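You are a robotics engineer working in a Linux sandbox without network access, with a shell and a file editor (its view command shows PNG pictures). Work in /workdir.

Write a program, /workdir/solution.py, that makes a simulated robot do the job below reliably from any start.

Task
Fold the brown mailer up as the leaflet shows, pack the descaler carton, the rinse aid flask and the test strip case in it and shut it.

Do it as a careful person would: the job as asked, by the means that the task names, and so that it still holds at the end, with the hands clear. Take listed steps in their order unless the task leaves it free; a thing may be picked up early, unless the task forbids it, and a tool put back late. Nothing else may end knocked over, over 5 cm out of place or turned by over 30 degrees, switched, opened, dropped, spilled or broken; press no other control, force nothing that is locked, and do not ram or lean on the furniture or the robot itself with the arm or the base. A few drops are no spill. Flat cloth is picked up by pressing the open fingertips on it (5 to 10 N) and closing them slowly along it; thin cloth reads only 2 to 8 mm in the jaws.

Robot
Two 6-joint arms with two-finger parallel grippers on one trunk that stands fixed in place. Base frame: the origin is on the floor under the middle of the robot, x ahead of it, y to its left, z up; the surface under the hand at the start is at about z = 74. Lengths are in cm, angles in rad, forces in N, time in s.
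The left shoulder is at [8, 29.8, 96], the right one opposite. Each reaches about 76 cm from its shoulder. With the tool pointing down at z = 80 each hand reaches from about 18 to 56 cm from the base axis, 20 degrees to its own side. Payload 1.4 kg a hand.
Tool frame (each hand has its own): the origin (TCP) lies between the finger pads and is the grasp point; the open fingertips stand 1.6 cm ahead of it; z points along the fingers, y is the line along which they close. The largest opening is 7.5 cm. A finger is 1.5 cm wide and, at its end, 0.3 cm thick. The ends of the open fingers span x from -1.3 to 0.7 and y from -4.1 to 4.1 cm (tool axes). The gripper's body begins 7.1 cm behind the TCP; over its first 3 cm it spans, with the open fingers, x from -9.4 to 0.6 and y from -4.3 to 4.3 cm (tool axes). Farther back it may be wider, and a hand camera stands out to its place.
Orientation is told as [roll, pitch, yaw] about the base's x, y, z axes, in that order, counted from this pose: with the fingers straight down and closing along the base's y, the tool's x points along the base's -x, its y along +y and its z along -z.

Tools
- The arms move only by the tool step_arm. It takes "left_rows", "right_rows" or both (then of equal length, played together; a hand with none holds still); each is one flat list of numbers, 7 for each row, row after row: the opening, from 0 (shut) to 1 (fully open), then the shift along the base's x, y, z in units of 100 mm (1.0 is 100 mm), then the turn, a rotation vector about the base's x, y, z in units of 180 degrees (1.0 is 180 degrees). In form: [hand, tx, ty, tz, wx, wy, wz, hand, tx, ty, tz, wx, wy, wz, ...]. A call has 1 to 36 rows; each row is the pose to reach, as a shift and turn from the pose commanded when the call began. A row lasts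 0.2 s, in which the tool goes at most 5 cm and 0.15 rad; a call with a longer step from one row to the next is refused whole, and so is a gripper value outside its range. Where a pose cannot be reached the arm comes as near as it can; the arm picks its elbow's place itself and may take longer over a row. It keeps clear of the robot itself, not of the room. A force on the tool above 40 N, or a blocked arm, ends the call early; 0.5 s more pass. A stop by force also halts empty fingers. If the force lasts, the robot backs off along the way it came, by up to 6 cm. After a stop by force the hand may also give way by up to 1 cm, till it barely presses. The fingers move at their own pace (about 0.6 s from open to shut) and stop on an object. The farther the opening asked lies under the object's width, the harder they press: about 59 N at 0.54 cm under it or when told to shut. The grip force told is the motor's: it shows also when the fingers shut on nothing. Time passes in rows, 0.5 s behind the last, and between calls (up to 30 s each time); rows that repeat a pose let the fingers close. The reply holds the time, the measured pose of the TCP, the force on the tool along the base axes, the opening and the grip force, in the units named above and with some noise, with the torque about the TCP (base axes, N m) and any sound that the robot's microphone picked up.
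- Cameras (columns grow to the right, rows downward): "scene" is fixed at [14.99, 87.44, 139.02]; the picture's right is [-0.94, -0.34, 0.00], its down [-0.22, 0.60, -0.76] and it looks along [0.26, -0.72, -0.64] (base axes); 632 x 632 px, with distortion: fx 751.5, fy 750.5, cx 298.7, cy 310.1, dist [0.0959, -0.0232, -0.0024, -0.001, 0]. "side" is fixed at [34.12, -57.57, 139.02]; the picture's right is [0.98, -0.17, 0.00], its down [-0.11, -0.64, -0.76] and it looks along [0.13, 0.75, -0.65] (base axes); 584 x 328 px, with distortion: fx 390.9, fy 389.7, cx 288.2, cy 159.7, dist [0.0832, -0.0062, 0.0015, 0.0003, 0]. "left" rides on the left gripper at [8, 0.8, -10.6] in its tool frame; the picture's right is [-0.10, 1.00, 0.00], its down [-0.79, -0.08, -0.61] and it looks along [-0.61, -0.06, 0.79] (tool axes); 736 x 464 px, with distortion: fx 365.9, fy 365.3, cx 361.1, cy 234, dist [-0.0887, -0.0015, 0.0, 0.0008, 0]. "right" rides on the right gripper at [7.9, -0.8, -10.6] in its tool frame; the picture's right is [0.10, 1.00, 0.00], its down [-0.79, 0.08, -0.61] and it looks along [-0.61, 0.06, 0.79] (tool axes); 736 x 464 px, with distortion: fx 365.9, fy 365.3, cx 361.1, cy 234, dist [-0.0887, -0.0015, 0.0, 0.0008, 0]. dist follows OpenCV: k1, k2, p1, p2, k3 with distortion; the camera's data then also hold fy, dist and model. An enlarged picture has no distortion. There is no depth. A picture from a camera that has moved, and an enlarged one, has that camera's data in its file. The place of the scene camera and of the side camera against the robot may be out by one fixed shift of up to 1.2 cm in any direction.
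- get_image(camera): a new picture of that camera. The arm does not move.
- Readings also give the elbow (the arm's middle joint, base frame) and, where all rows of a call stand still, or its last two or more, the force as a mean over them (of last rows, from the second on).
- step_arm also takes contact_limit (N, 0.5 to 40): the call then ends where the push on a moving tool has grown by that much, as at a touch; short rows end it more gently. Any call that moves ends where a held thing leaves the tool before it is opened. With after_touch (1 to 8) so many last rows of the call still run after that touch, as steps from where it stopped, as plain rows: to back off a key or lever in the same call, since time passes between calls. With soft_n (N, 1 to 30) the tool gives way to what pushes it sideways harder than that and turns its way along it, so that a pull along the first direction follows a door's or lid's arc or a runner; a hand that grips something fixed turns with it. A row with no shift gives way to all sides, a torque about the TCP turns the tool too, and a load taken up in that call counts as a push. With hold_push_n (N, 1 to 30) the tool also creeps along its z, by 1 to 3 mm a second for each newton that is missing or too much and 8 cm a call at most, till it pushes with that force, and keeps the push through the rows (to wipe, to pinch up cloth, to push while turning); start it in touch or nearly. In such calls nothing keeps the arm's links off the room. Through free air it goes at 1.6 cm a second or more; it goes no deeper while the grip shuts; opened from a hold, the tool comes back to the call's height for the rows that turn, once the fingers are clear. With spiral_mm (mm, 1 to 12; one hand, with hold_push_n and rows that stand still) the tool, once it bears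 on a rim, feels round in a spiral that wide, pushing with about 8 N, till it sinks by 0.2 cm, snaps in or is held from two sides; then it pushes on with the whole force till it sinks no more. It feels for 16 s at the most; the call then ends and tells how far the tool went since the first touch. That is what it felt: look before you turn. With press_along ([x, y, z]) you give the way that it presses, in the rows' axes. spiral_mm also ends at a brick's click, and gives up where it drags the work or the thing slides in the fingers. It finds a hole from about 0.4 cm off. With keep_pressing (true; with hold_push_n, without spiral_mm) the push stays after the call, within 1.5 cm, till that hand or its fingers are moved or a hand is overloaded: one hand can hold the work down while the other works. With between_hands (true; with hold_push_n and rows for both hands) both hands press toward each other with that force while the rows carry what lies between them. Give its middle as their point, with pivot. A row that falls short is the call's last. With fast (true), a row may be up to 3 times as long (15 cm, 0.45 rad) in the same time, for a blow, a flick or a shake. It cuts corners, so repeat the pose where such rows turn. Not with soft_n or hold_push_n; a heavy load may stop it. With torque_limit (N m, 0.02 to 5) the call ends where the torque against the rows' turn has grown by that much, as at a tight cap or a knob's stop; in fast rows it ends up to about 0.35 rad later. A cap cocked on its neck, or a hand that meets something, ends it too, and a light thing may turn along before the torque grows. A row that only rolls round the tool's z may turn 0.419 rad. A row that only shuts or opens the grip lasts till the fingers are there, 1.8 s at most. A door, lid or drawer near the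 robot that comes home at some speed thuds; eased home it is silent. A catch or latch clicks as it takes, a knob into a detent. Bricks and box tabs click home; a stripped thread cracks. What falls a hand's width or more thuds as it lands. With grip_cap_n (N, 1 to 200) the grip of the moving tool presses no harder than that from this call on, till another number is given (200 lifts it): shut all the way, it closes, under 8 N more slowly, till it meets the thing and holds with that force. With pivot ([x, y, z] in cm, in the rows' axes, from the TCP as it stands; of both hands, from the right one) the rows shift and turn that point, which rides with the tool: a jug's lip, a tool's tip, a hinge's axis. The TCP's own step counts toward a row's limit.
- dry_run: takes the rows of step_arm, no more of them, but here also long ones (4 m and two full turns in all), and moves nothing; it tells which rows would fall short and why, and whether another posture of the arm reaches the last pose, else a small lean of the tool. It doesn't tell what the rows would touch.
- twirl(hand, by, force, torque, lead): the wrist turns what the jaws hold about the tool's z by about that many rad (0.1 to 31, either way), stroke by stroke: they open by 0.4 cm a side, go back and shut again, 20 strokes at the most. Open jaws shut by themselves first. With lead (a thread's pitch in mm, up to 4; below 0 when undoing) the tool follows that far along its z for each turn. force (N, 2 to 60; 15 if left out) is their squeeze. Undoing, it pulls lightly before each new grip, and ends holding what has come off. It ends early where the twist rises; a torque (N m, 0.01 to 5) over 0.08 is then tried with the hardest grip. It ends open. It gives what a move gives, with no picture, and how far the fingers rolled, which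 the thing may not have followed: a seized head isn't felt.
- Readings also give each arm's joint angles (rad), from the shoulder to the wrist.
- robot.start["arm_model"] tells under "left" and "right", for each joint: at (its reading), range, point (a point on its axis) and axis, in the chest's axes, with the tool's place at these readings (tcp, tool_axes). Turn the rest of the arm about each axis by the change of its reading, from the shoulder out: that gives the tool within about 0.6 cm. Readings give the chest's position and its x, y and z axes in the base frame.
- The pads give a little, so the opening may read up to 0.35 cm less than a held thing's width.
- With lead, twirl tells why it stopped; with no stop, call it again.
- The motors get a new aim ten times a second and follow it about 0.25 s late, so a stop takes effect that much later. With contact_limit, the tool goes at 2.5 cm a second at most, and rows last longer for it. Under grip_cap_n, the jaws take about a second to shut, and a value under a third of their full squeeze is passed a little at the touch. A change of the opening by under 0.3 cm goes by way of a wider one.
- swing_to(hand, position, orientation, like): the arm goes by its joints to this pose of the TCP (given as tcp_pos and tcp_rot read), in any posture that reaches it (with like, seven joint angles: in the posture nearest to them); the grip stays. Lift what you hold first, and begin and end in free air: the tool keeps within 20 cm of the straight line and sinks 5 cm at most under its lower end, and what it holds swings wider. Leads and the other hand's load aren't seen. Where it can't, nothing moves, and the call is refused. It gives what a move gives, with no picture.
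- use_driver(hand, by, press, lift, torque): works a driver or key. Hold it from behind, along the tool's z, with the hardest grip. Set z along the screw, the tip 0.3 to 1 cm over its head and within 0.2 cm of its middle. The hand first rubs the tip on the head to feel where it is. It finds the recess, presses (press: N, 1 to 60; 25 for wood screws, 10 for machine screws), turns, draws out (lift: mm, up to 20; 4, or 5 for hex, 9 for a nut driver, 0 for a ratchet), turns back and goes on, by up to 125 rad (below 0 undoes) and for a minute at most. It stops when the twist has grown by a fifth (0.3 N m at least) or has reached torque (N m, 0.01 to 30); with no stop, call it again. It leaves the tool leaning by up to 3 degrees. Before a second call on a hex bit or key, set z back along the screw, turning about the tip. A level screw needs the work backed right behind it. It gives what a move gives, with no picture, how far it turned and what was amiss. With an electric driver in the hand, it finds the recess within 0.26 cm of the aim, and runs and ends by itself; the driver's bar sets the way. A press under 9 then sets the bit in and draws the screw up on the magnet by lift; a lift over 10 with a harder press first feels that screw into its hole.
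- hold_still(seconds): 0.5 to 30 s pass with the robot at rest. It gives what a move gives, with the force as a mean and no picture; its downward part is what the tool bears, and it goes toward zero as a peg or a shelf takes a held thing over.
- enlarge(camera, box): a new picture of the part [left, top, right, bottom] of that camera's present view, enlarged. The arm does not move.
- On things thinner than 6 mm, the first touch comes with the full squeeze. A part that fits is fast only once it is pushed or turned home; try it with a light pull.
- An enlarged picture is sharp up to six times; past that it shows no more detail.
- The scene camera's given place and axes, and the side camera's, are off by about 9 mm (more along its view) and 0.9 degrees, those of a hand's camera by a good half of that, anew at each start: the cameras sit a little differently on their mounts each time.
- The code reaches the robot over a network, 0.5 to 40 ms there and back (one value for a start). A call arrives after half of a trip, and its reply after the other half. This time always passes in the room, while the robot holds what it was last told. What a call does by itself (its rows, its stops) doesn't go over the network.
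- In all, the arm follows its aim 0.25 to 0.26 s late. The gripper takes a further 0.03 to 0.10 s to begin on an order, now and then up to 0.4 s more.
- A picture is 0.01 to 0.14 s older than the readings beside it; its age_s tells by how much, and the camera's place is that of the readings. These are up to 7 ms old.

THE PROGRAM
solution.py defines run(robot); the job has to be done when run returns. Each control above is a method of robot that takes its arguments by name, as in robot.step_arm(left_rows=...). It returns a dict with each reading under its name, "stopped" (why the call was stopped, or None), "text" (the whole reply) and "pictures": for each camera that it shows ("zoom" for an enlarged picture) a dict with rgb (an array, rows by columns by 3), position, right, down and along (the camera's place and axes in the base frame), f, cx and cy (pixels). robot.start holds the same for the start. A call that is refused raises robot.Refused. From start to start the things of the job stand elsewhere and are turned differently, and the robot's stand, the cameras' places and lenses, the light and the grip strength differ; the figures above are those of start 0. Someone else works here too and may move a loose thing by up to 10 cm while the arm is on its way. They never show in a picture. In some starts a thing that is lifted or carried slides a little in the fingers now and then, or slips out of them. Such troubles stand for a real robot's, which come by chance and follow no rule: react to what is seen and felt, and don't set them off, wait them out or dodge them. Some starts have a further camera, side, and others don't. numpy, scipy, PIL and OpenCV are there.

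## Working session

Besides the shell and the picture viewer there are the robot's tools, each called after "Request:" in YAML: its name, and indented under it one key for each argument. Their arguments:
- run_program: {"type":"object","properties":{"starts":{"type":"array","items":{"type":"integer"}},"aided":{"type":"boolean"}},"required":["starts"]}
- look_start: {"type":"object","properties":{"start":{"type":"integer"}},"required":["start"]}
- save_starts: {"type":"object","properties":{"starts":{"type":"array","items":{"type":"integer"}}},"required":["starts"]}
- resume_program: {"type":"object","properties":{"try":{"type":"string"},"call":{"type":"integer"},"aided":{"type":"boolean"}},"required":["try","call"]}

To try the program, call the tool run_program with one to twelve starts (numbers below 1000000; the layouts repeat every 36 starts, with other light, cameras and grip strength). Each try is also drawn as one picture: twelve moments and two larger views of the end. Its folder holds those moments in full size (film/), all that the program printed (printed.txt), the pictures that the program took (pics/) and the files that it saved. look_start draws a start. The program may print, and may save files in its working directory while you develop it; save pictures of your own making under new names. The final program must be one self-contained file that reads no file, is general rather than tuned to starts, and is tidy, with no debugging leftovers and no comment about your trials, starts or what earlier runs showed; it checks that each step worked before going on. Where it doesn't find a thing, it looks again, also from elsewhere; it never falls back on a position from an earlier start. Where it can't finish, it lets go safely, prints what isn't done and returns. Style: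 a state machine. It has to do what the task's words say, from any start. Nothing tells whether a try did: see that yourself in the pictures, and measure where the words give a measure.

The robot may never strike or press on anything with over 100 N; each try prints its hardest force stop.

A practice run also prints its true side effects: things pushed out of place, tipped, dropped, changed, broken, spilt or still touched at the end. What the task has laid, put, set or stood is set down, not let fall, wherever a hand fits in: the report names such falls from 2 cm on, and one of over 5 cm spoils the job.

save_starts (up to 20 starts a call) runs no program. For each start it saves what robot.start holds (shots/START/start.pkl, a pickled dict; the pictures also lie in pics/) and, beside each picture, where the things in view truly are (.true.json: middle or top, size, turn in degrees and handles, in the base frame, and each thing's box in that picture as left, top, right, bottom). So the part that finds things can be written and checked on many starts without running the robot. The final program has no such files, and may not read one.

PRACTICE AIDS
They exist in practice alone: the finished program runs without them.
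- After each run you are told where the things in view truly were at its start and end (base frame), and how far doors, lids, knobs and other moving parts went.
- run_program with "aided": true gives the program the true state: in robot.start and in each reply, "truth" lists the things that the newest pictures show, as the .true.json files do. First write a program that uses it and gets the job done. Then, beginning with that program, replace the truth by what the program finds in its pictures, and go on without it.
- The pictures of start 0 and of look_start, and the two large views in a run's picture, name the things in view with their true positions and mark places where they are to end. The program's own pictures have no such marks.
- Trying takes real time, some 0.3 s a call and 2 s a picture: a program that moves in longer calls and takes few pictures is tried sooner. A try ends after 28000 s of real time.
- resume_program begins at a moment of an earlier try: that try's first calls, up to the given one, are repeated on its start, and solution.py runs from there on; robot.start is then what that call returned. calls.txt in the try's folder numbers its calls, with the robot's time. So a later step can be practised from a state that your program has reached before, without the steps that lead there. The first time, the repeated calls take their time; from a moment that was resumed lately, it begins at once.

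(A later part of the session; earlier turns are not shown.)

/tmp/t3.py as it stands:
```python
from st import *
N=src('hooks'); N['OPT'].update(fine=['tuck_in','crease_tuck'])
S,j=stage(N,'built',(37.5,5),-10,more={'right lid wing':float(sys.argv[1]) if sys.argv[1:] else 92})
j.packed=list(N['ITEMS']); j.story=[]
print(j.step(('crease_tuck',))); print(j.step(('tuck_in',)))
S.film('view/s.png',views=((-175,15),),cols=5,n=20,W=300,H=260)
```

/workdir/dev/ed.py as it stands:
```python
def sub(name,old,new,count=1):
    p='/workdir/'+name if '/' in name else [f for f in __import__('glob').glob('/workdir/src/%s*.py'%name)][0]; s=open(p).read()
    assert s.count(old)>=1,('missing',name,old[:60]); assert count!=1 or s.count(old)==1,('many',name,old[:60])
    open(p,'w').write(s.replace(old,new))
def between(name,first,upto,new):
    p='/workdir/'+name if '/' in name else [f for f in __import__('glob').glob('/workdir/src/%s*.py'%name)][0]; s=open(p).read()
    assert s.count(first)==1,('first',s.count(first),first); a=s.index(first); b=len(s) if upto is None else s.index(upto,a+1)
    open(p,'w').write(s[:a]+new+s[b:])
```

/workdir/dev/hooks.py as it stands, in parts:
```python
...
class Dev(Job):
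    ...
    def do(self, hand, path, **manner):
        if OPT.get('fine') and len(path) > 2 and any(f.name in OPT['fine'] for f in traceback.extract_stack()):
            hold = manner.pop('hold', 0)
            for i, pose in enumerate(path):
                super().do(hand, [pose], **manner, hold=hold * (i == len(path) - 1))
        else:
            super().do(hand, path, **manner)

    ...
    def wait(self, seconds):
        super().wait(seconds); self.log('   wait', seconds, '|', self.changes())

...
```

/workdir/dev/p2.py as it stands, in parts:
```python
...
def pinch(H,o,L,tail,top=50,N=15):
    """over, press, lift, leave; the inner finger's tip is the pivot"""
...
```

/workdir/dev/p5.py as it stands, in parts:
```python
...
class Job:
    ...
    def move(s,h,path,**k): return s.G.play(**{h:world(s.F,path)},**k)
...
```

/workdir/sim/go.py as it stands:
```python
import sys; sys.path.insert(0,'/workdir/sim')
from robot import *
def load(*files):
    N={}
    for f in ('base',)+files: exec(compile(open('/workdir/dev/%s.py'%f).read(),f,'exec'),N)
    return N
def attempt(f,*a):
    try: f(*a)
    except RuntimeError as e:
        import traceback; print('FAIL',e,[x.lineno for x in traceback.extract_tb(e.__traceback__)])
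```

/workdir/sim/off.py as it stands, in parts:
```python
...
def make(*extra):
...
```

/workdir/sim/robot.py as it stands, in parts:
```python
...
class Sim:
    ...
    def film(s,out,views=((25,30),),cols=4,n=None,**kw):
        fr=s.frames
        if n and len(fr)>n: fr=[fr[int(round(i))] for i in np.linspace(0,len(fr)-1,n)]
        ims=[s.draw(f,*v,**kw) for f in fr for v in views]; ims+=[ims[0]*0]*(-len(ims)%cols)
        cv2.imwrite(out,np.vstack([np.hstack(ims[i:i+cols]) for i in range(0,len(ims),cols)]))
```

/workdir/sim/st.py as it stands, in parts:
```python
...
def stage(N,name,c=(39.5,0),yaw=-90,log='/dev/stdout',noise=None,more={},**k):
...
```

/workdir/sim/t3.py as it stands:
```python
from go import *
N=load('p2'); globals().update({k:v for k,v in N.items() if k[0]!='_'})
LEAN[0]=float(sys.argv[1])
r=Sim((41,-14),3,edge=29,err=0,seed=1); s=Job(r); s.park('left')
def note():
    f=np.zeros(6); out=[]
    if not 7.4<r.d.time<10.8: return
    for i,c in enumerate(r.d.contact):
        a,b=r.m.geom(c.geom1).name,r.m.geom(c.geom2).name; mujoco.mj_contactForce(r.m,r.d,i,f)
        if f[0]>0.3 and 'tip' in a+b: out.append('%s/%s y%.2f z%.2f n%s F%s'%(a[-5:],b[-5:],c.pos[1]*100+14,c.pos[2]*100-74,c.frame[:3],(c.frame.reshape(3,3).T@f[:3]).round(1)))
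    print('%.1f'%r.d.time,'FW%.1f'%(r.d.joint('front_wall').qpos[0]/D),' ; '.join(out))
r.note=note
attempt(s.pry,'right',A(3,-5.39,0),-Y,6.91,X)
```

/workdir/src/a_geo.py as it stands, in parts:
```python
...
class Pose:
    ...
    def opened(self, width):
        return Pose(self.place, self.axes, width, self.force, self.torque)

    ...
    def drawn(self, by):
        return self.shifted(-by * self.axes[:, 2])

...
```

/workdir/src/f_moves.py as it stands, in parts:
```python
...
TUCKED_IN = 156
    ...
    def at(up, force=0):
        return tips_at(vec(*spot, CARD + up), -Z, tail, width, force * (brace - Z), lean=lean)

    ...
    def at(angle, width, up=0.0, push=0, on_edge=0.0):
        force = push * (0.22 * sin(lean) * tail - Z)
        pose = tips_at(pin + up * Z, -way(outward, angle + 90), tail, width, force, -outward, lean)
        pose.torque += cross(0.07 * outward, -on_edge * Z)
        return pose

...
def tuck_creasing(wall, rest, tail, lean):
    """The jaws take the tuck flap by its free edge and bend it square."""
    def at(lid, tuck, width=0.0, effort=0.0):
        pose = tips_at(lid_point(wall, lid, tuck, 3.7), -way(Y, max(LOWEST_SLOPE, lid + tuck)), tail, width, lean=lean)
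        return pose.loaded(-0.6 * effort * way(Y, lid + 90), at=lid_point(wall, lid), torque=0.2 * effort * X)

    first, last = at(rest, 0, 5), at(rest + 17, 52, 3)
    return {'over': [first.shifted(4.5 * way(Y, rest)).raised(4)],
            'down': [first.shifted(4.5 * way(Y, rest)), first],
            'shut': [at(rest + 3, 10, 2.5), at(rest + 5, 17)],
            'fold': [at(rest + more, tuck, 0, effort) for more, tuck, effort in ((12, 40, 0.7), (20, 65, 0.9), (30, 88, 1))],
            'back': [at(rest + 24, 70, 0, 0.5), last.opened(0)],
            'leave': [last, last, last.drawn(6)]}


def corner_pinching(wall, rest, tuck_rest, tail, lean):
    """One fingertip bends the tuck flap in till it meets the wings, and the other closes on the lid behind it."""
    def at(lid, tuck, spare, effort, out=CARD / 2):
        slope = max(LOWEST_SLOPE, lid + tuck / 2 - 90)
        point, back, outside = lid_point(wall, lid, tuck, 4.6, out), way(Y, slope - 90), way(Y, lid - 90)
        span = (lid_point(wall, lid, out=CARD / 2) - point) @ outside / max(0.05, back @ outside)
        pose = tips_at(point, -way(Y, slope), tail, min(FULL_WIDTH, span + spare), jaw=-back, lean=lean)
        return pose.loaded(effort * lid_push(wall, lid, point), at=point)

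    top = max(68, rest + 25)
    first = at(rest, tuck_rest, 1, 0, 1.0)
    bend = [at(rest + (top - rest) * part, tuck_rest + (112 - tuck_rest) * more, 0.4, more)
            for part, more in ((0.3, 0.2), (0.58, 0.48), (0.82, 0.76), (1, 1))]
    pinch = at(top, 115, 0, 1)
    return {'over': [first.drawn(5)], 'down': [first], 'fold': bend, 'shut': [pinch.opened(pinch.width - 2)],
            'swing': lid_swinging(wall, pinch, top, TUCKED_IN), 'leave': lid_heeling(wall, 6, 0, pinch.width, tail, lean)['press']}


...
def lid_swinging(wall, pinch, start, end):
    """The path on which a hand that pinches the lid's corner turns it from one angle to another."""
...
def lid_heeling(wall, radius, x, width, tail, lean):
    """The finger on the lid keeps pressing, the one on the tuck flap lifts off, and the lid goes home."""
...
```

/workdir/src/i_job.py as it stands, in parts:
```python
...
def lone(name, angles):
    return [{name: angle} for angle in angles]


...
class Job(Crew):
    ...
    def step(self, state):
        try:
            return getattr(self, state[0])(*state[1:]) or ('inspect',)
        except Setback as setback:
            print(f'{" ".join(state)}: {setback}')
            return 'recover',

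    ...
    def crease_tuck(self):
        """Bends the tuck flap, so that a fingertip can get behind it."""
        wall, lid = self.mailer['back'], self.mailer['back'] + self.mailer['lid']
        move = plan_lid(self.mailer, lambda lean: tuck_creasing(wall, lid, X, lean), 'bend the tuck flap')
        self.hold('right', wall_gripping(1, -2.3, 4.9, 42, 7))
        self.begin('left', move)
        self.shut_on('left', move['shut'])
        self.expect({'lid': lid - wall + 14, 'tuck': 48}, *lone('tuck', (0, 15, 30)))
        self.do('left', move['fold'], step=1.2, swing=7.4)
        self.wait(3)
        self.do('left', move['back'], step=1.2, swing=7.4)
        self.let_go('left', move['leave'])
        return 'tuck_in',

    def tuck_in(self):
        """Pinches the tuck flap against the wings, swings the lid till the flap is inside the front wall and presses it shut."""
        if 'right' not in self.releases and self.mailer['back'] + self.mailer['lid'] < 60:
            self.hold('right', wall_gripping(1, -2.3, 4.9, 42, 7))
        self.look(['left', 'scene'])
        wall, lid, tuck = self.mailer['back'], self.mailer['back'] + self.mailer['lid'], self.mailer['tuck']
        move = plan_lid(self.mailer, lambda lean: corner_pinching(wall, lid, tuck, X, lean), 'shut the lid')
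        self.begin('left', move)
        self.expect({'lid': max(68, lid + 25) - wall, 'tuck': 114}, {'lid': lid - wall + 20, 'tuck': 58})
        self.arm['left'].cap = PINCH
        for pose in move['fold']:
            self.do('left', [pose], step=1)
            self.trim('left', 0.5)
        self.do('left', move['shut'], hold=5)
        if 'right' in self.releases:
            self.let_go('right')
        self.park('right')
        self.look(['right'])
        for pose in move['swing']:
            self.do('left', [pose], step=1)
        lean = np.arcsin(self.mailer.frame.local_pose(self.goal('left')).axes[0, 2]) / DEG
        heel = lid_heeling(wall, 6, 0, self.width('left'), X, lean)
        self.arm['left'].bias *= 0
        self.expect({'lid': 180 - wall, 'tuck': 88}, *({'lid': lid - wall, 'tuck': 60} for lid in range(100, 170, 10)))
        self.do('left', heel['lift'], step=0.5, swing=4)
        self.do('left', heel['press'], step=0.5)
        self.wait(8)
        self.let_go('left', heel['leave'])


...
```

```bash
cd /workdir; sed -i "s/N=src('hooks');/N=make();/" /tmp/t3.py; time sim/run /tmp/t3.py 2>&1 | cut -c1-230 | tail -70
```

```text
   5 t   9   look hold>begin:368 (37.5 5.0 -10) F85 B89 L-86 lfe90 lbe90 lw102 lo89 lt86 li93 rfe90 rbe90 rw92 ro89 rt86 ri93
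   6 t  11    hold>begin:368 r e[-0.  0. -0.] F[-10.  -9.   3.] w3.00 | 
   6 t  11    settle r e[-0.  0. -0.] F[-10.  -9.   3.] w3.00 | 
   7 t  12    hold>shut_on:368 r e[ 0.  -0.1  0. ] F[-9. -8.  3.] w0.92 | rt84 ri96
   7 t  12         hits right_mid1/right_inner_wall 15N; right_mid-1/right_outer_wall 22N
   8 t  13    crease_tuck>hold:368 r e[-0.  -0.1  0. ] F[-9. -8. 10.] w0.92 | 
   8 t  13         hits right_mid1/right_inner_wall 15N; right_mid-1/right_outer_wall 22N
   9 t  17    go_over>reach:369 l e[-0.  0.  0.] F[ -9. -11.   3.] w5.00 | 
   9 t  17         hits right_mid1/right_inner_wall 11N; right_mid-1/right_outer_wall 24N
   9 t  17   look crease_tuck>begin:369 (37.5 5.2 -11) F85 B89 L-86 lfe90 lbe90 lw102 lo89 lt86 li93 rfe90 rbe90 rw92 ro90 rt86 ri95
  10 t  18    crease_tuck>begin:369 l e[-0.3 -0.3  0.1] F[ -9. -13.   2.] w5.00 | 
  10 t  18         hits right_mid1/right_inner_wall 15N; right_mid-1/right_outer_wall 22N
  11 t  19    crease_tuck>begin:369 l e[ 0.  -0.1 -0.1] F[2. 3. 5.] w5.00 | rt86
  11 t  19         hits right_mid1/right_inner_wall 11N; right_mid-1/right_outer_wall 26N
  12 t  20    crease_tuck>begin:369 l e[-0.  0. -0.] F[ 7. 13. -4.] w5.00 | ri94
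  12 t  20         hits right_mid1/right_inner_wall 15N; right_mid-1/right_outer_wall 22N
  12 t  20    settle l e[-0.  0. -0.] F[ 7. 13. -4.] w5.00 | 
  13 t  22    crease_tuck>shut_on:370 l e[-0.2  0.2 -0.8] F[ 8. 11. -3.] w0.25 | L-77 K11
  13 t  22         hits right_mid1/right_inner_wall 7N; right_mid-1/right_outer_wall 23N; left_mid1/tuck_flap 17N; left_mid-1/tuck_flap 16N
  14 t  23    crease_tuck:372 l e[-0.1  0.4 -0.7] F[10.  7.  3.] w0.24 | L-70 K32
  14 t  23         hits left_mid1/tuck_flap 10N; left_mid-1/tuck_flap 8N; right_mid1/right_inner_wall 11N; right_mid-1/right_outer_wall 24N
  15 t  25    crease_tuck:372 l e[-0.2  0.3 -0.4] F[ 1.  1. -4.] w0.25 | L-65 K61
  15 t  25         hits left_mid1/tuck_flap 10N; left_mid-1/tuck_flap 7N; right_mid1/right_inner_wall 15N; right_mid-1/right_outer_wall 23N
  16 t  26    crease_tuck:372 l e[-0.4  0.2 -0.3] F[-10.   8.  -0.] w0.25 | L-55 K85 mailer[37.6, 5.3, 74.1] y-11 t0
  16 t  26         hits left_mid1/tuck_flap 11N; left_mid-1/tuck_flap 6N; right_mid1/right_inner_wall 15N; right_mid-1/right_outer_wall 23N
  17 t  29    wait 3 | L-52
  18 t  31    crease_tuck:374 l e[-0.1 -0.3 -0.1] F[-1. -1.  6.] w0.25 | B86 L-66 K52
  18 t  31         hits left_mid1/tuck_flap 11N; left_mid-1/tuck_flap 9N; right_mid1/right_inner_wall 15N; right_mid-1/right_outer_wall 24N
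  19 t  33    crease_tuck>let_go:375 l e[-0.1 -0.  -0. ] F[ 2. -1. -6.] w3.00 | L-70 K45
  19 t  33         hits right_mid1/right_inner_wall 8N; right_mid-1/right_outer_wall 23N
  19 t  33 STATE tuck_in
  19 t  33   look tuck_in:382 (37.5 5.2 -11) F85 B87 L-70 K45 lfe90 lbe90 lw102 lo89 lt86 li93 rfe90 rbe90 rw92 ro90 rt86 ri94
  20 t  36    go_over>reach:385 l e[ 0. -0.  0.] F[2. 1. 5.] w3.75 | 
  20 t  36         hits right_mid1/right_inner_wall 11N; right_mid-1/right_outer_wall 26N
  20 t  36   look tuck_in>begin:385 (37.5 5.3 -11) F85 B86 L-70 K45 lfe90 lbe90 lw102 lo89 lt86 li93 rfe90 rbe90 rw92 ro90 rt86 ri94
  21 t  37    tuck_in>begin:385 l e[-0. -0. -0.] F[ 8. 13. -2.] w3.75 | 
  21 t  37         hits right_mid1/right_inner_wall 11N; right_mid-1/right_outer_wall 26N
  21 t  37    settle l e[-0. -0. -0.] F[ 8. 13. -2.] w3.75 | 
  22 t  38    tuck_in:389 l e[0.  0.  0.1] F[ 8. 13. -2.] w4.41 | B91 L-57 K49
  22 t  38         hits right_mid1/right_inner_wall 11N; right_mid-1/right_outer_wall 27N
  23 t  40    tuck_in:389 l e[ 0.1  0.  -0. ] F[ 9. 12. -0.] w5.28 | L-38 K56 mailer[37.4, 5.2, 74.1] y-10 t0 carton[37.4, 5.0, 75.2] y-8 t0
  23 t  40         hits right_mid1/right_inner_wall 15N; right_mid-1/right_outer_wall 23N
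  24 t  41    tuck_in:389 l e[ 0.2  0.3 -0.7] F[ 9. 10.  2.] w5.98 | L-22 K66
  24 t  41         hits right_mid1/right_inner_wall 15N; right_mid-1/right_outer_wall 24N
  25 t  42    tuck_in:389 l e[ 0.   0.7 -1.4] F[10.  7.  6.] w5.81 | L-12 K78
  25 t  42         hits right_mid1/right_inner_wall 15N; right_mid-1/right_outer_wall 23N
  26 t  44    tuck_in:391 l e[-0.   0.6 -1.4] F[2. 2. 4.] w3.23 | L-13 K102
  26 t  44         hits right_mid1/right_inner_wall 15N; right_mid-1/right_outer_wall 23N
  27 t  46    tuck_in>let_go:393 r e[-0. -0.  0.] F[10.  8. -2.] w3.00 | 
  27 t  46         hits right_mid1/right_inner_wall 15N; right_mid-1/right_outer_wall 23N
  28 t  49    tuck_in>park:394 r e[-0. -0. -0.] F[11.  2.  5.] w7.50 | 
  28 t  49   look tuck_in:395 (37.4 5.1 -10) F85 B91 L-13 K102 lfe90 lbe90 lw102 lo89 lt86 li93 rfe90 rbe90 rw92 ro89 rt86 ri93
  29 t  50    tuck_in:397 l e[-0.3  0.9 -1. ] F[0. 0. 0.] w5.21 | L3 K88
  30 t  51    tuck_in:397 l e[-0.3  1.2 -0.9] F[ 0. -1.  0.] w5.21 | L15
  31 t  52    tuck_in:397 l e[-0.2  1.4 -0.7] F[-12.   2.   5.] w5.21 | L26
  32 t  52    tuck_in:397 l e[-0.3  1.7 -0.5] F[-12.   3.   4.] w5.21 | L38 K84
  33 t  53    tuck_in:397 l e[-0.6  1.3 -0.1] F[-11.   5.   3.] w5.20 | L51 K78 mailer[37.8, 5.9, 74.1] y-8 t0 carton[37.7, 5.7, 75.2] y-7 t0
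  34 t  54    tuck_in:397 l e[-0.7  1.   0.1] F[-10.   8.   2.] w5.20 | L62 K75 mailer[37.9, 6.3, 74.1] y-8 t0 carton[37.9, 6.1, 75.2] y-6 t0
  35 t  55    tuck_in:397 l e[-0.7  0.9  0.3] F[-10.  10.   2.] w5.20 | L71 K73 mailer[38.0, 6.6, 74.1] y-7 t0
  36 t  56    tuck_in:397 l e[-0.8  0.9  0.4] F[-10.  13.   2.] w5.20 | L77 mailer[38.0, 6.9, 74.1] y-7 t0 carton[38.0, 6.5, 75.2] y-5 t0
  37 t  57    tuck_in:402 l e[-0.4  0.8  0.6] F[ 11. -14.   3.] w5.60 | K62
  38 t  58    tuck_in:402 l e[ 0.1 -0.   0.7] F[ 10. -11.   3.] w6.20 | K57
  39 t  59    tuck_in:402 l e[ 0.3 -0.5  0.9] F[11. -9.  4.] w7.50 | L80
  40 t  60    tuck_in:403 l e[ 0.4 -0.5  0.5] F[10. -8.  9.] w7.50 | L84 K46 carton[37.7, 6.5, 75.2] y-5 t0
  41 t  61    tuck_in:403 l e[ 0.4 -0.5 -0.2] F[-1.  1. 22.] w7.50 | L86 K32 mailer[37.7, 6.8, 74.1] y-7 t0
  42 t  62    tuck_in:403 l e[ 0.4 -0.5 -0.1] F[-1.  0. 28.] w7.50 | K16
  43 t  70    wait 8 | L88 K6 carton[37.4, 5.1, 75.1] y-7 t0
  44 t  73    tuck_in>let_go:405 l e[ 0.  -0.2 -0. ] F[-1.  1. -5.] w7.50 | F87 L40 K31 mailer[37.7, 6.5, 74.2] y-6 t1
('tuck_in',)
('inspect',)
real	0m17.697s
user	0m17.145s
sys	0m0.105s
```

View /workdir/view/s.png

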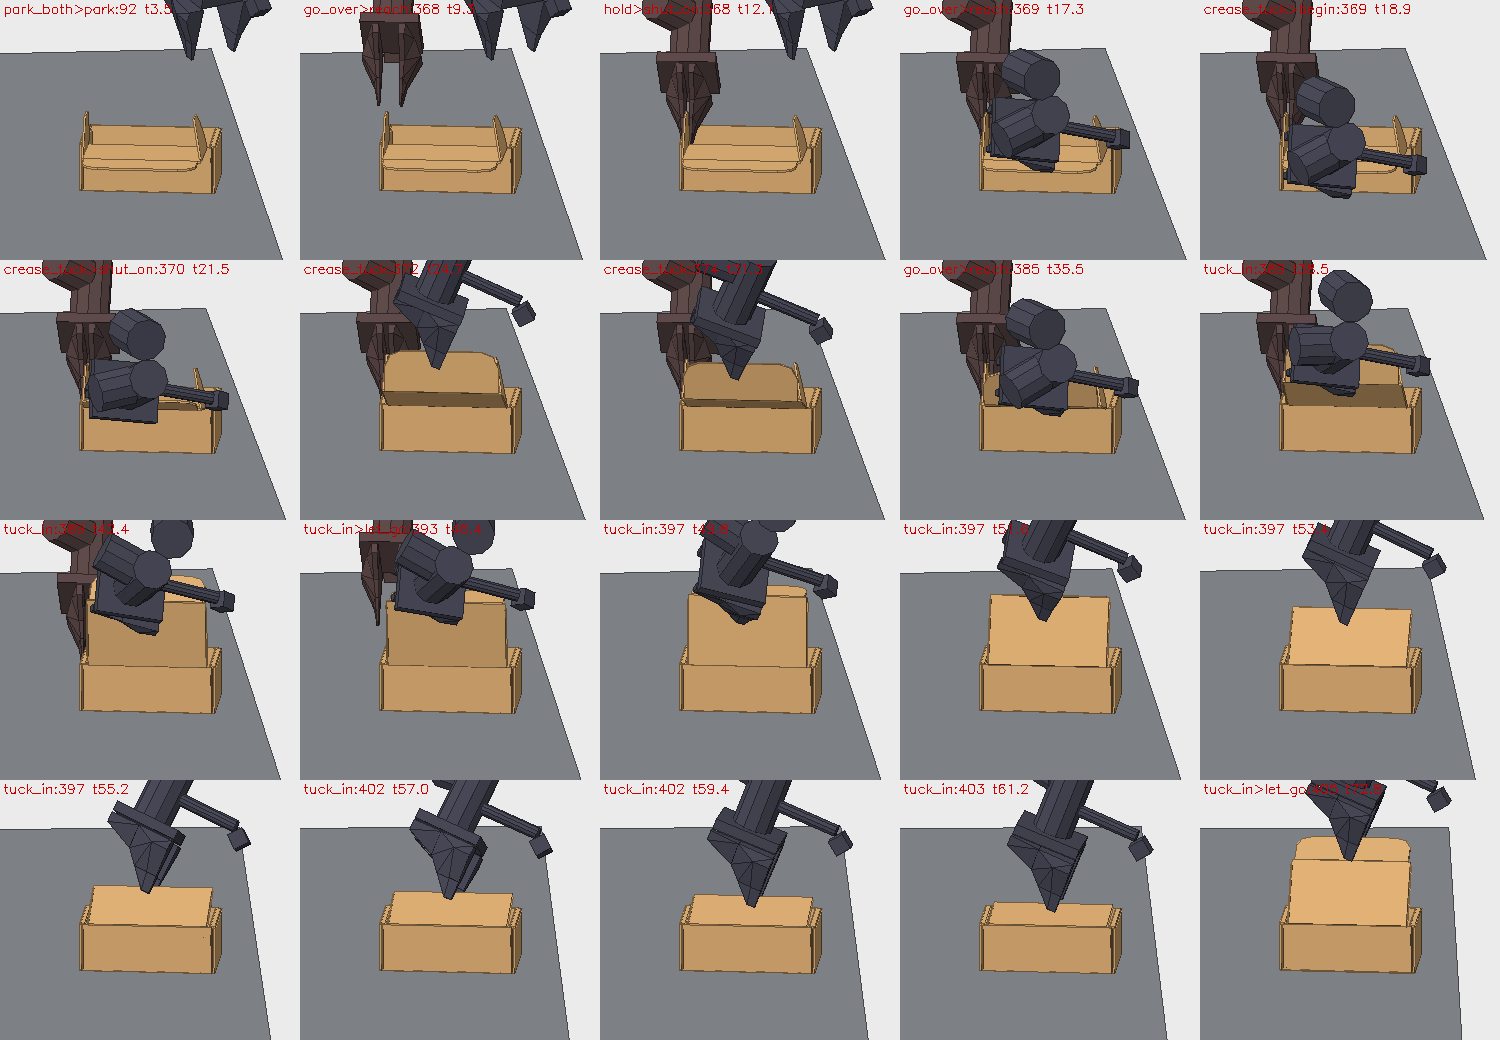

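```bash
cd /workdir; sim/run - <<'E'
from ed import *
sub('f',"""    pinch = at(top, 115, 0, 1)
    return {'over': [first.drawn(5)], 'down': [first], 'fold': bend, 'shut': [pinch.opened(pinch.width - 2)],
            'swing': lid_swinging(wall, pinch, top, TUCKED_IN), 'leave': lid_heeling(wall, 6, 0, pinch.width, tail, lean)['press']}""",
"""    pinch = at(top, 115, 0, 1)
    tight = pinch.opened(pinch.width - 2)
    return {'over': [first.drawn(5)], 'down': [first], 'fold': bend, 'shut': [tight],
            'swing': lid_swinging(wall, tight, top, TUCKED_IN), 'leave': lid_heeling(wall, 6, 0, pinch.width, tail, lean)['press']}""")
E
sed -i "s/^S.film.*/S.film('view\/s.png',views=((-100,3),),cols=5,n=20,W=300,H=260,**({'first':int(sys.argv[2])} if sys.argv[2:] else {}))/" /tmp/t3.py; grep -n "def film" -A28 sim/robot.py; grep -n "hits" sim/robot.py
```

```text
142:    def film(s,out,views=((25,30),),cols=4,n=None,**kw):
143-        fr=s.frames
144-        if n and len(fr)>n: fr=[fr[int(round(i))] for i in np.linspace(0,len(fr)-1,n)]
145-        ims=[s.draw(f,*v,**kw) for f in fr for v in views]; ims+=[ims[0]*0]*(-len(ims)%cols)
146-        cv2.imwrite(out,np.vstack([np.hstack(ims[i:i+cols]) for i in range(0,len(ims),cols)]))
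22:        s.frames=[]; s.hits={}; s.sounds=[]; s.calls=0; s.maxf=0; s.every=0; s.tnext=0
62:                e=s.hits.setdefault((a,b),[s.d.time,s.d.time,0]); e[1]=s.d.time; e[2]=max(e[2],f[0])
64:        if s.hits: print('   hits:','; '.join('%s/%s t%.0f-%.0f %.1fN'%(*k,*v) for k,v in s.hits.items()))
65:        s.hits={}
```

```bash
cd /workdir; sed -n 52,63p sim/robot.py; sed -n 115,141p sim/robot.py; cat > /tmp/t3.py <<'E'
from st import *
N=make(); N['OPT'].update(fine=['tuck_in'])
S,j=stage(N,'built',(37.5,5),-10,more={'right lid wing':float(sys.argv[1]) if sys.argv[1:] else 92},log='/tmp/o.txt')
j.packed=list(N['ITEMS']); j.story=[]
j.step(('crease_tuck',)); S.frames=[]; j.step(('tuck_in',))
S.film('view/s.png',views=((-10,0),),cols=5,n=20,W=300,H=260)
E
sim/run /tmp/t3.py; sed -n '/STATE tuck_in/,$p' /tmp/o.txt | grep -v "hits right_mid[^;]*;[^;]*$" | cut -c1-150
```

```text
        if s.every and s.d.time>=s.tnext: s.tnext=s.d.time+s.every; s.snap()
    def note(s):
        f=np.zeros(6)
        for i,c in enumerate(s.d.contact):
            a,b=s.m.geom(c.geom1).name,s.m.geom(c.geom2).name
            ra,rb=[x.split('_')[-1].rstrip('-1') in ('mid','tail','plate','cam','stalk','cyl','j4','j5','fore','upper','tip') for x in (a,b)]
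            if not(ra or rb): continue
            if rb and not ra: a,b=b,a
            mujoco.mj_contactForce(s.m,s.d,i,f)
            if f[0]>0.1 and (ra and rb or 'tip' not in a):
                e=s.hits.setdefault((a,b),[s.d.time,s.d.time,0]); e[1]=s.d.time; e[2]=max(e[2],f[0])
    def report(s):
            elif t==6: v=np.array([[a,b,c] for a in(-1,1) for b in(-1,1) for c in(-1,1)])*z
            else: v=np.array([[z[0]*np.cos(a),z[0]*np.sin(a),c*z[1]] for a in np.arange(10)*np.pi/5 for c in(-1,1)])
            H=ConvexHull(v); F=[]
            for e in np.unique(H.equations.round(4),axis=0):
                p=v[abs(v@e[:3]+e[3])<1.5e-4]
                if len(p)<3: continue
                c=p.mean(0); u=p[0]-c; w=np.cross(e[:3],u); F.append((p[np.argsort(np.arctan2((p-c)@w,(p-c)@u))],e[:3]))
            s.faces.append(F)
    def draw(s,fr,az,el,span=44,W=400,H=300,at=(0,0,8),yaw=None):
        """orthographic; az=0 looks from the box's front"""
        if not hasattr(s,'faces'): s.hulls()
        X,M,tag,bp,bm=fr; y=np.arctan2(bm[3],bm[0]) if yaw is None else yaw*D; B=rot([0,0,y]); c=np.array([bp[0],bp[1],.74])+B@np.array(at)/100
        R=rot([0,0,y+az*D])@rot([-el*D,0,0]); E=np.c_[R[:,0],-R[:,2],R[:,1]]; k=W/span*100
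        im=np.full((H,W,3),235,np.uint8); Z=np.full((H,W),9.,np.float32); U,Vv=np.meshgrid(np.arange(W,dtype=np.float32),np.arange(H,dtype=np.float32))
        for i,F in enumerate(s.faces):
            G=M[i].reshape(3,3)
            if s.m.geom(i).name.endswith(('upper','fore','table')): continue
            for p,n in F:
                n=E.T@G@n
                if n[2]>-0.02: continue
                q=(p@G.T+X[i]-c)@E; uv=q[:,:2]*k+(W/2,H/2); a=np.maximum(np.floor(uv.min(0)).astype(int),0); b=np.minimum(np.ceil(uv.max(0)).astype(int)+1,(W,H))
                if (b<=a).any(): continue
                mk=np.zeros((b[1]-a[1],b[0]-a[0]),np.uint8); P=((uv-a)*16).round().astype(np.int32); cv2.fillConvexPoly(mk,P,1,8,4); cv2.polylines(mk,[P],True,2,1,8,4)
                sl=np.s_[a[1]:b[1],a[0]:b[0]]; z=np.clip(q[0,2]-(n[0]*(U[sl]-uv[0,0])+n[1]*(Vv[sl]-uv[0,1]))/k/n[2],q[:,2].min(),q[:,2].max())
                ok=(mk>0)&(z<Z[sl]+2e-4); Z[sl][ok]=z[ok]; col=s.m.geom_rgba[i,2::-1]*255*(0.75+0.45*(n@[-.35,-.6,-.7]))
                im[sl][ok]=np.clip(col,0,255); im[sl][ok&(mk==2)]=np.clip(col*0.55,0,255)
        cv2.putText(im,tag,(3,13),0,0.45,(0,0,200),1); return im
  15 t  31 STATE tuck_in
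  15 t  31   look tuck_in:382 (37.5 5.2 -11) F85 B87 L-70 K45 lfe90 lbe90 lw102 lo89 lt86 li93 rfe90 rbe90 rw92 ro90 rt86 ri94
  16 t  34    go_over>reach:385 l e[-0. -0.  0.] F[2. 1. 5.] w3.76 | 
  16 t  34   look tuck_in>begin:385 (37.5 5.2 -11) F85 B86 L-70 K45 lfe90 lbe90 lw102 lo89 lt86 li93 rfe90 rbe90 rw92 ro90 rt86 ri94
  17 t  35    tuck_in>begin:385 l e[ 0. -0. -0.] F[ 8. 13. -2.] w3.76 | 
  17 t  35    settle l e[ 0. -0. -0.] F[ 8. 13. -2.] w3.76 | 
  18 t  36    tuck_in:389 l e[ 0.  -0.   0.1] F[ 8. 13. -2.] w4.41 | B91 L-57 K49
  19 t  38    tuck_in:389 l e[ 0.1  0.1 -0.1] F[ 9. 12. -0.] w5.28 | L-38 K56 mailer[37.4, 5.2, 74.1] y-10 t0
  20 t  39    tuck_in:389 l e[ 0.1  0.3 -0.7] F[ 9. 10.  2.] w5.98 | L-22 K66 carton[37.3, 4.9, 75.2] y-8 t0
  21 t  40    tuck_in:389 l e[ 0.   0.7 -1.4] F[10.  7.  6.] w5.81 | L-11 K79
  22 t  42    tuck_in:391 l e[-0.   0.6 -1.3] F[2. 2. 4.] w3.23 | K104
  23 t  44    tuck_in>let_go:393 r e[-0. -0.  0.] F[10.  8. -2.] w3.00 | L-13
  24 t  47    tuck_in>park:394 r e[-0. -0. -0.] F[11.  2.  5.] w7.50 | 
  24 t  47   look tuck_in:395 (37.4 5.1 -10) F85 B91 L-13 K104 lfe90 lbe90 lw102 lo89 lt86 li93 rfe90 rbe90 rw92 ro89 rt86 ri93
  25 t  48    tuck_in:397 l e[-0.3  0.9 -1.4] F[-1.  1.  2.] w3.23 | L-1 K101
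  26 t  49    tuck_in:397 l e[-0.3  1.3 -1.3] F[-0. -0.  2.] w3.23 | L12 K99
  27 t  50    tuck_in:397 l e[-0.3  1.6 -1.2] F[-13.   2.   8.] w3.23 | L23 K95
  28 t  50    tuck_in:397 l e[-0.3  2.1 -0.9] F[-13.   2.   6.] w3.22 | L36 K92
  29 t  51    tuck_in:397 l e[-0.6  1.5 -0.3] F[-11.   4.   3.] w3.21 | L52 K76 mailer[37.9, 6.4, 74.1] y-9 t0 carton[38.0, 6.3, 75.2] y-8 t0
  30 t  52    tuck_in:397 l e[-0.8  1.   0.1] F[-10.   7.   2.] w3.20 | L62 K74 mailer[38.1, 7.1, 74.1] y-8 t0 carton[38.2, 6.9, 75.2] y-7 t0
  31 t  53    tuck_in:397 l e[-0.8  0.8  0.3] F[-10.  10.   2.] w3.20 | L71 K72
  32 t  54    tuck_in:397 l e[-0.8  0.8  0.2] F[-10.  13.   3.] w3.20 | L79 K69 mailer[38.2, 7.4, 74.1] y-8 t0 carton[38.3, 7.2, 75.2] y-7 t0
  33 t  55    tuck_in:402 l e[-0.4  0.9  0.7] F[ 11. -14.   3.] w3.60 | K62 mailer[38.1, 7.8, 74.1] y-8 t0 carton[38.2, 7.6, 75.2] y-7 t0
  34 t  56    tuck_in:402 l e[0.1 0.  0.7] F[ 11. -10.   3.] w4.20 | K59
  35 t  58    tuck_in:402 l e[ 0.5 -0.7  1. ] F[11. -8.  3.] w7.50 | L82
  36 t  58    tuck_in:403 l e[ 0.6 -0.9  0.6] F[10. -7.  9.] w7.50 | F87 L84 K45
  37 t  59    tuck_in:403 l e[ 0.6 -0.9 -0.2] F[-1.  1. 22.] w7.50 | L86 K31
  38 t  60    tuck_in:403 l e[ 0.6 -0.9 -0. ] F[-1.  1. 28.] w7.49 | K14
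  39 t  68    wait 8 | L88 K6 carton[37.9, 6.6, 75.1] y-10 t0
  40 t  71    tuck_in>let_go:405 l e[-0.1 -0.3 -0.1] F[-1.  1. -5.] w7.50 | L39 K32 mailer[38.1, 7.6, 74.7] y-8 t6 carton[37.9, 6.4, 75.6] y-10 t6
```

View /workdir/view/s.png

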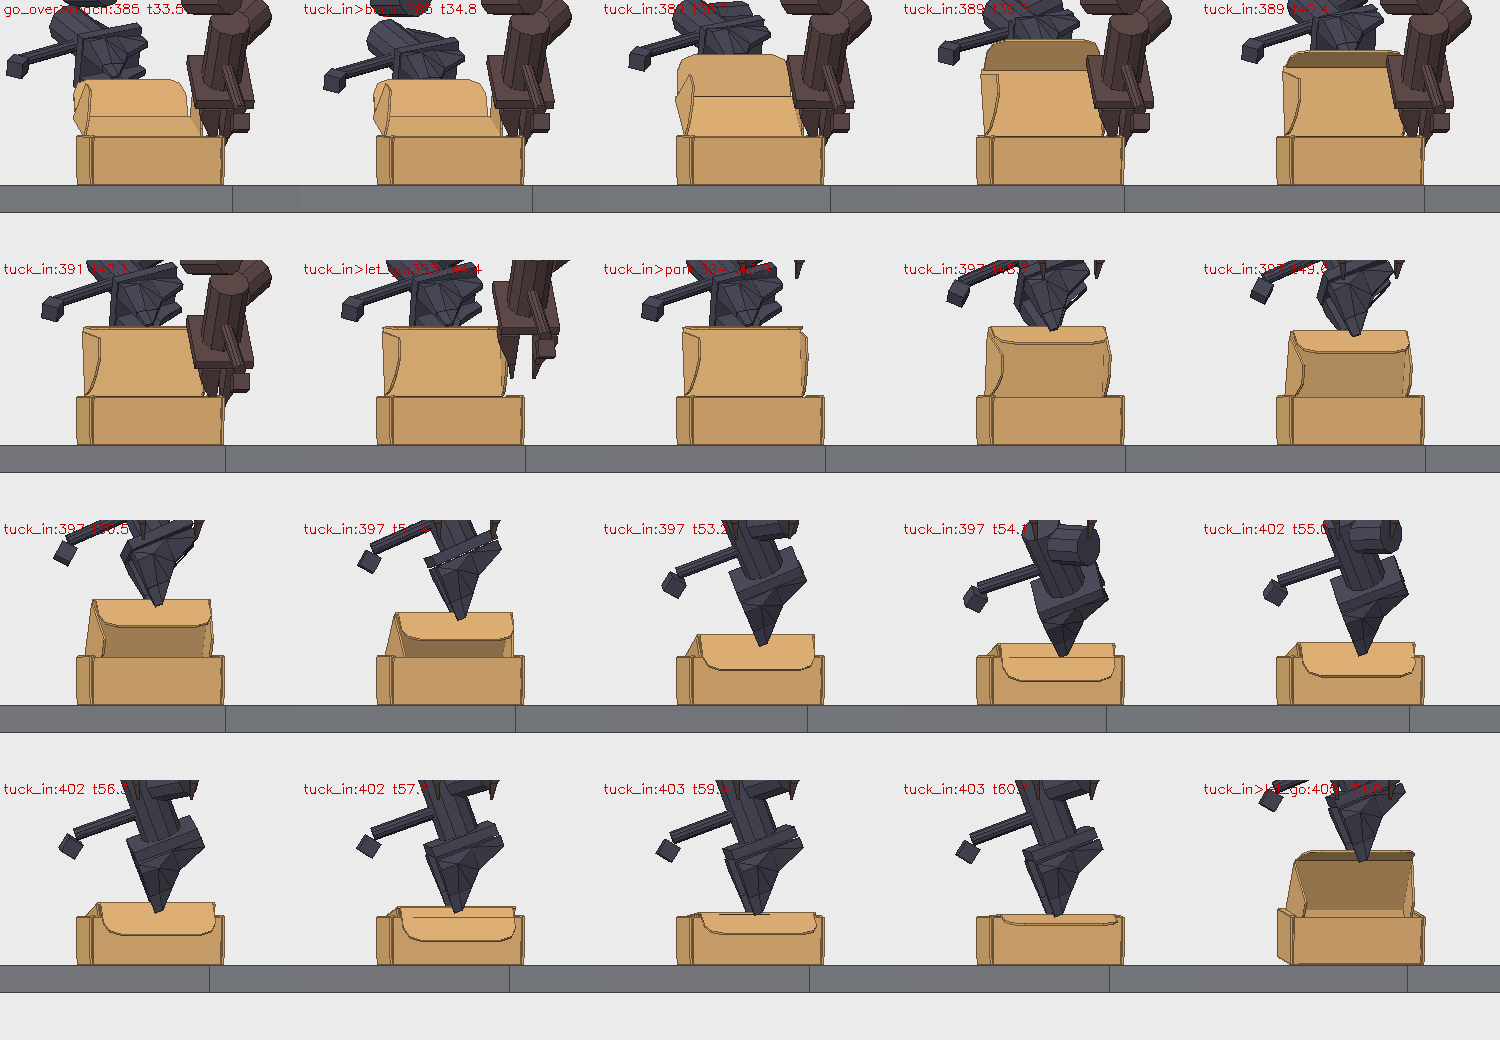

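```bash
cd /workdir; sed -i "s/^S.film.*/S.frames=S.frames[1:7]+S.frames[8:17]; S.film('view\/s.png',views=((-90,0),),cols=5,n=15,W=300,H=260,span=36,at=(0,5,12))/" /tmp/t3.py; sim/run /tmp/t3.py
```

```text
(no output)
```

View /workdir/view/s.png

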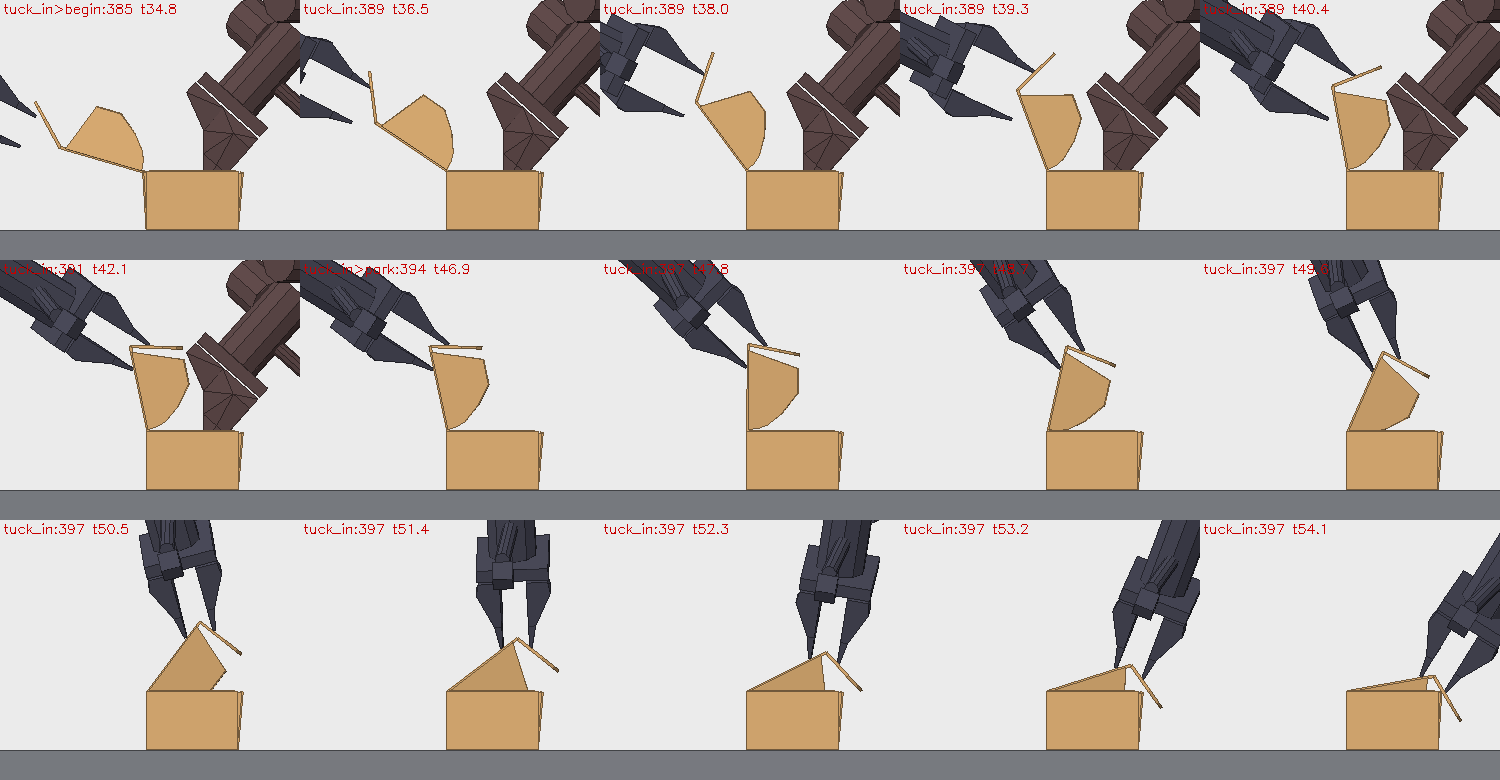

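```bash
cd /workdir; grep -n "friction" sim/model.py | cut -c1-200; sim/run - <<'E'
from ed import *
sub('f',"""    first, last = at(rest, 0, 5), at(rest + 17, 52, 3)""","""    first, last = at(rest, 0, 5), at(rest + 14, 64, 3)""")
sub('f',"""((12, 40, 0.7), (20, 65, 0.9), (30, 88, 1))],
            'back': [at(rest + 24, 70, 0, 0.5), last.opened(0)],""","""((12, 40, 0.7), (17, 65, 0.9), (20, 90, 1), (22, 113, 1.1))],
            'back': [at(rest + 18, 88, 0, 0.5), last.opened(0)],""")
sub('i',"""'tuck': 48}, *lone('tuck', (0, 15, 30)))""","""'tuck': 62}, *lone('tuck', (0, 15, 30, 45)))""")
sub('i',"""        self.wait(3)
        self.do('left', move['back']""","""        self.wait(8)
        self.do('left', move['back']""")
E
sim/run /tmp/t3.py; cat /tmp/o.txt | grep -v "hits right_mid[^;]*;[^;]*$" | cut -c1-150 | tail -36
```

```text
40:        s+='<geom name="%s" type="mesh" mesh="%s" density="170" friction="%g" rgba=".76 .6 .4 1"/>'%(k,k,mu_c)
46:        g='priority="1" solimp="0.97 0.998 0.0004" contype="%d" conaffinity="%d" rgba="%s" friction="%g"'%(ct,ca,'.25 .25 .3 1' if sg>0 else '.32 .25 .25 1',mu_f)
47:        J=lambda i,ax,fr,kd:'<joint name="%s%d" axis="%s" frictionloss="%g" damping="%g" armature="0.03" solreffriction="0.004 1" solimpfriction="0.999 0.9999 0.001"/>'%(h,i,V(ax),fr,kd)
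62:    its=''.join('<body name="%s" pos="%s" euler="0 0 %g"><freejoint/><geom name="%s" type="box" size="%s" mass="%g" friction="0.5" rgba="%s"/></body>'%(n.replace(' ','_'),C(x,y,74+ITEMS[n][0][2]/2)
71:<worldbody><geom name="look" type="box" contype="0" conaffinity="0" pos="{C(edge+40,0,72)}" size="{C(40,70,2)}" rgba=".45 .46 .48 1"/><geom name="table" type="plane" pos="0 0 .74" size="1 1 1" fric
  12 t  25    crease_tuck:372 l e[-0.4  0.1 -0.3] F[-8. 11.  2.] w0.25 | L-62 K111 mailer[37.6, 5.3, 74.1] y-11 t0
  12 t  25         hits left_mid1/tuck_flap 11N; left_mid-1/tuck_flap 9N; right_mid1/right_inner_wall 15N; right_mid-1/right_outer_wall 24N
  13 t  33    wait 8 | B86 L-57 mailer[37.4, 5.2, 74.1] y-10 t0
  14 t  35    crease_tuck:374 l e[-0.1 -0.4  0.1] F[10. -0.  2.] w0.25 | L-68 K65
  14 t  35         hits left_mid1/tuck_flap 11N; left_mid-1/tuck_flap 10N; right_mid1/right_inner_wall 15N; right_mid-1/right_outer_wall 24N
  15 t  37    crease_tuck>let_go:375 l e[-0.1 -0.   0. ] F[ 2. -2. -6.] w3.00 | L-72 K63
  15 t  37 STATE tuck_in
  15 t  37   look tuck_in:382 (37.5 5.3 -11) F85 B86 L-72 K63 lfe90 lbe90 lw102 lo89 lt86 li93 rfe90 rbe90 rw92 ro90 rt86 ri94
  16 t  40    go_over>reach:385 l e[-0.  0.  0.] F[2. 1. 5.] w4.89 | carton[37.4, 5.2, 75.2] y-9 t0
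  16 t  40   look tuck_in>begin:385 (37.5 5.3 -11) F85 B86 L-72 K63 lfe90 lbe90 lw102 lo89 lt86 li93 rfe90 rbe90 rw92 ro90 rt86 ri94
  17 t  41    tuck_in>begin:385 l e[ 0. -0. -0.] F[ 8. 13. -2.] w4.89 | 
  17 t  41    settle l e[ 0. -0. -0.] F[ 8. 13. -2.] w4.89 | 
  18 t  42    tuck_in:389 l e[0.  0.  0.1] F[ 8. 12. -2.] w4.91 | B91 L-62 K68
  19 t  44    tuck_in:389 l e[ 0.1  0.1 -0. ] F[ 9. 12. -0.] w5.39 | L-47 K81
  20 t  45    tuck_in:389 l e[ 0.2  0.2 -0.2] F[ 9. 10.  1.] w5.91 | L-35 K96 carton[37.3, 5.0, 75.2] y-8 t0
  21 t  46    tuck_in:389 l e[ 0.1  0.3 -0.3] F[10.  7.  2.] w5.80 | L-26 K107
  22 t  48    tuck_in:391 l e[ 0.1  0.1 -0.2] F[ 2.  2. -1.] w4.51 | K116
  23 t  50    tuck_in>let_go:393 r e[-0. -0.  0.] F[10.  8. -2.] w3.00 | 
  24 t  52    tuck_in>park:394 r e[-0. -0. -0.] F[11.  2.  5.] w7.50 | 
  24 t  52   look tuck_in:395 (37.4 5.1 -10) F85 B91 L-26 K116 lfe90 lbe90 lw102 lo89 lt86 li93 rfe90 rbe90 rw92 ro89 rt86 ri93
  25 t  53    tuck_in:397 l e[-0.1  0.3 -0.4] F[-0.  2. -2.] w4.20 | L-12 mailer[37.3, 4.9, 74.1] y-10 t0
  26 t  54    tuck_in:397 l e[-0.1  0.4 -0.6] F[ 0.  2. -1.] w4.12 | L-1 carton[37.3, 4.7, 75.2] y-8 t0
  27 t  55    tuck_in:397 l e[-0.1  0.5 -0.7] F[-13.   4.   6.] w4.07 | L10
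  28 t  56    tuck_in:397 l e[-0.1  0.8 -0.7] F[-12.   5.   5.] w3.97 | L23
  29 t  57    tuck_in:397 l e[-0.1  0.9 -0.7] F[-12.   6.   5.] w3.92 | L34
  30 t  58    tuck_in:397 l e[-0.1  1.1 -0.6] F[-11.   8.   4.] w3.87 | L46
  31 t  59    tuck_in:397 l e[-0.2  1.3 -0.5] F[-11.   9.   4.] w3.83 | L58
  32 t  60    tuck_in:397 l e[-0.2  1.2 -0.4] F[-11.  12.   4.] w3.72 | L70 mailer[37.5, 5.1, 74.1] y-9 t0 carton[37.4, 4.9, 75.2] y-7 t0
  33 t  61    tuck_in:402 l e[-0.2  0.9  0.6] F[ 10. -14.   3.] w4.12 | L75 K99 mailer[37.6, 6.2, 74.1] y-8 t0 carton[37.6, 6.1, 75.2] y-7 t0
  34 t  62    tuck_in:402 l e[ 0.  -0.   0.4] F[ 10. -10.   5.] w4.72 | L72
  35 t  63    tuck_in:402 l e[ 0.3 -1.1  0.3] F[10. -8.  7.] w7.50 | L69 K101 mailer[37.4, 5.9, 74.1] y-8 t0 carton[37.4, 5.8, 75.2] y-7 t0
  36 t  64    tuck_in:403 l e[ 0.4 -0.6  0.5] F[ 6. -4.  8.] w7.50 | L84 K94 mailer[37.3, 5.6, 74.1] y-8 t0
  37 t  65    tuck_in:403 l e[ 0.6 -0.3  0.4] F[-2.  1. 19.] w7.50 | L92 K88 carton[37.2, 5.4, 75.2] y-7 t0
  38 t  66    tuck_in:403 l e[0.6 0.1 0.2] F[-2. -1. 25.] w7.50 | mailer[37.2, 5.3, 74.1] y-8 t0
  39 t  74    wait 8 | mailer[36.8, 4.4, 74.1] y-7 t0 carton[36.7, 4.0, 75.2] y-6 t0
  40 t  76    tuck_in>let_go:405 l e[ 0.1  0.4 -0. ] F[-1. -0. -6.] w7.50 | L75 K99
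```

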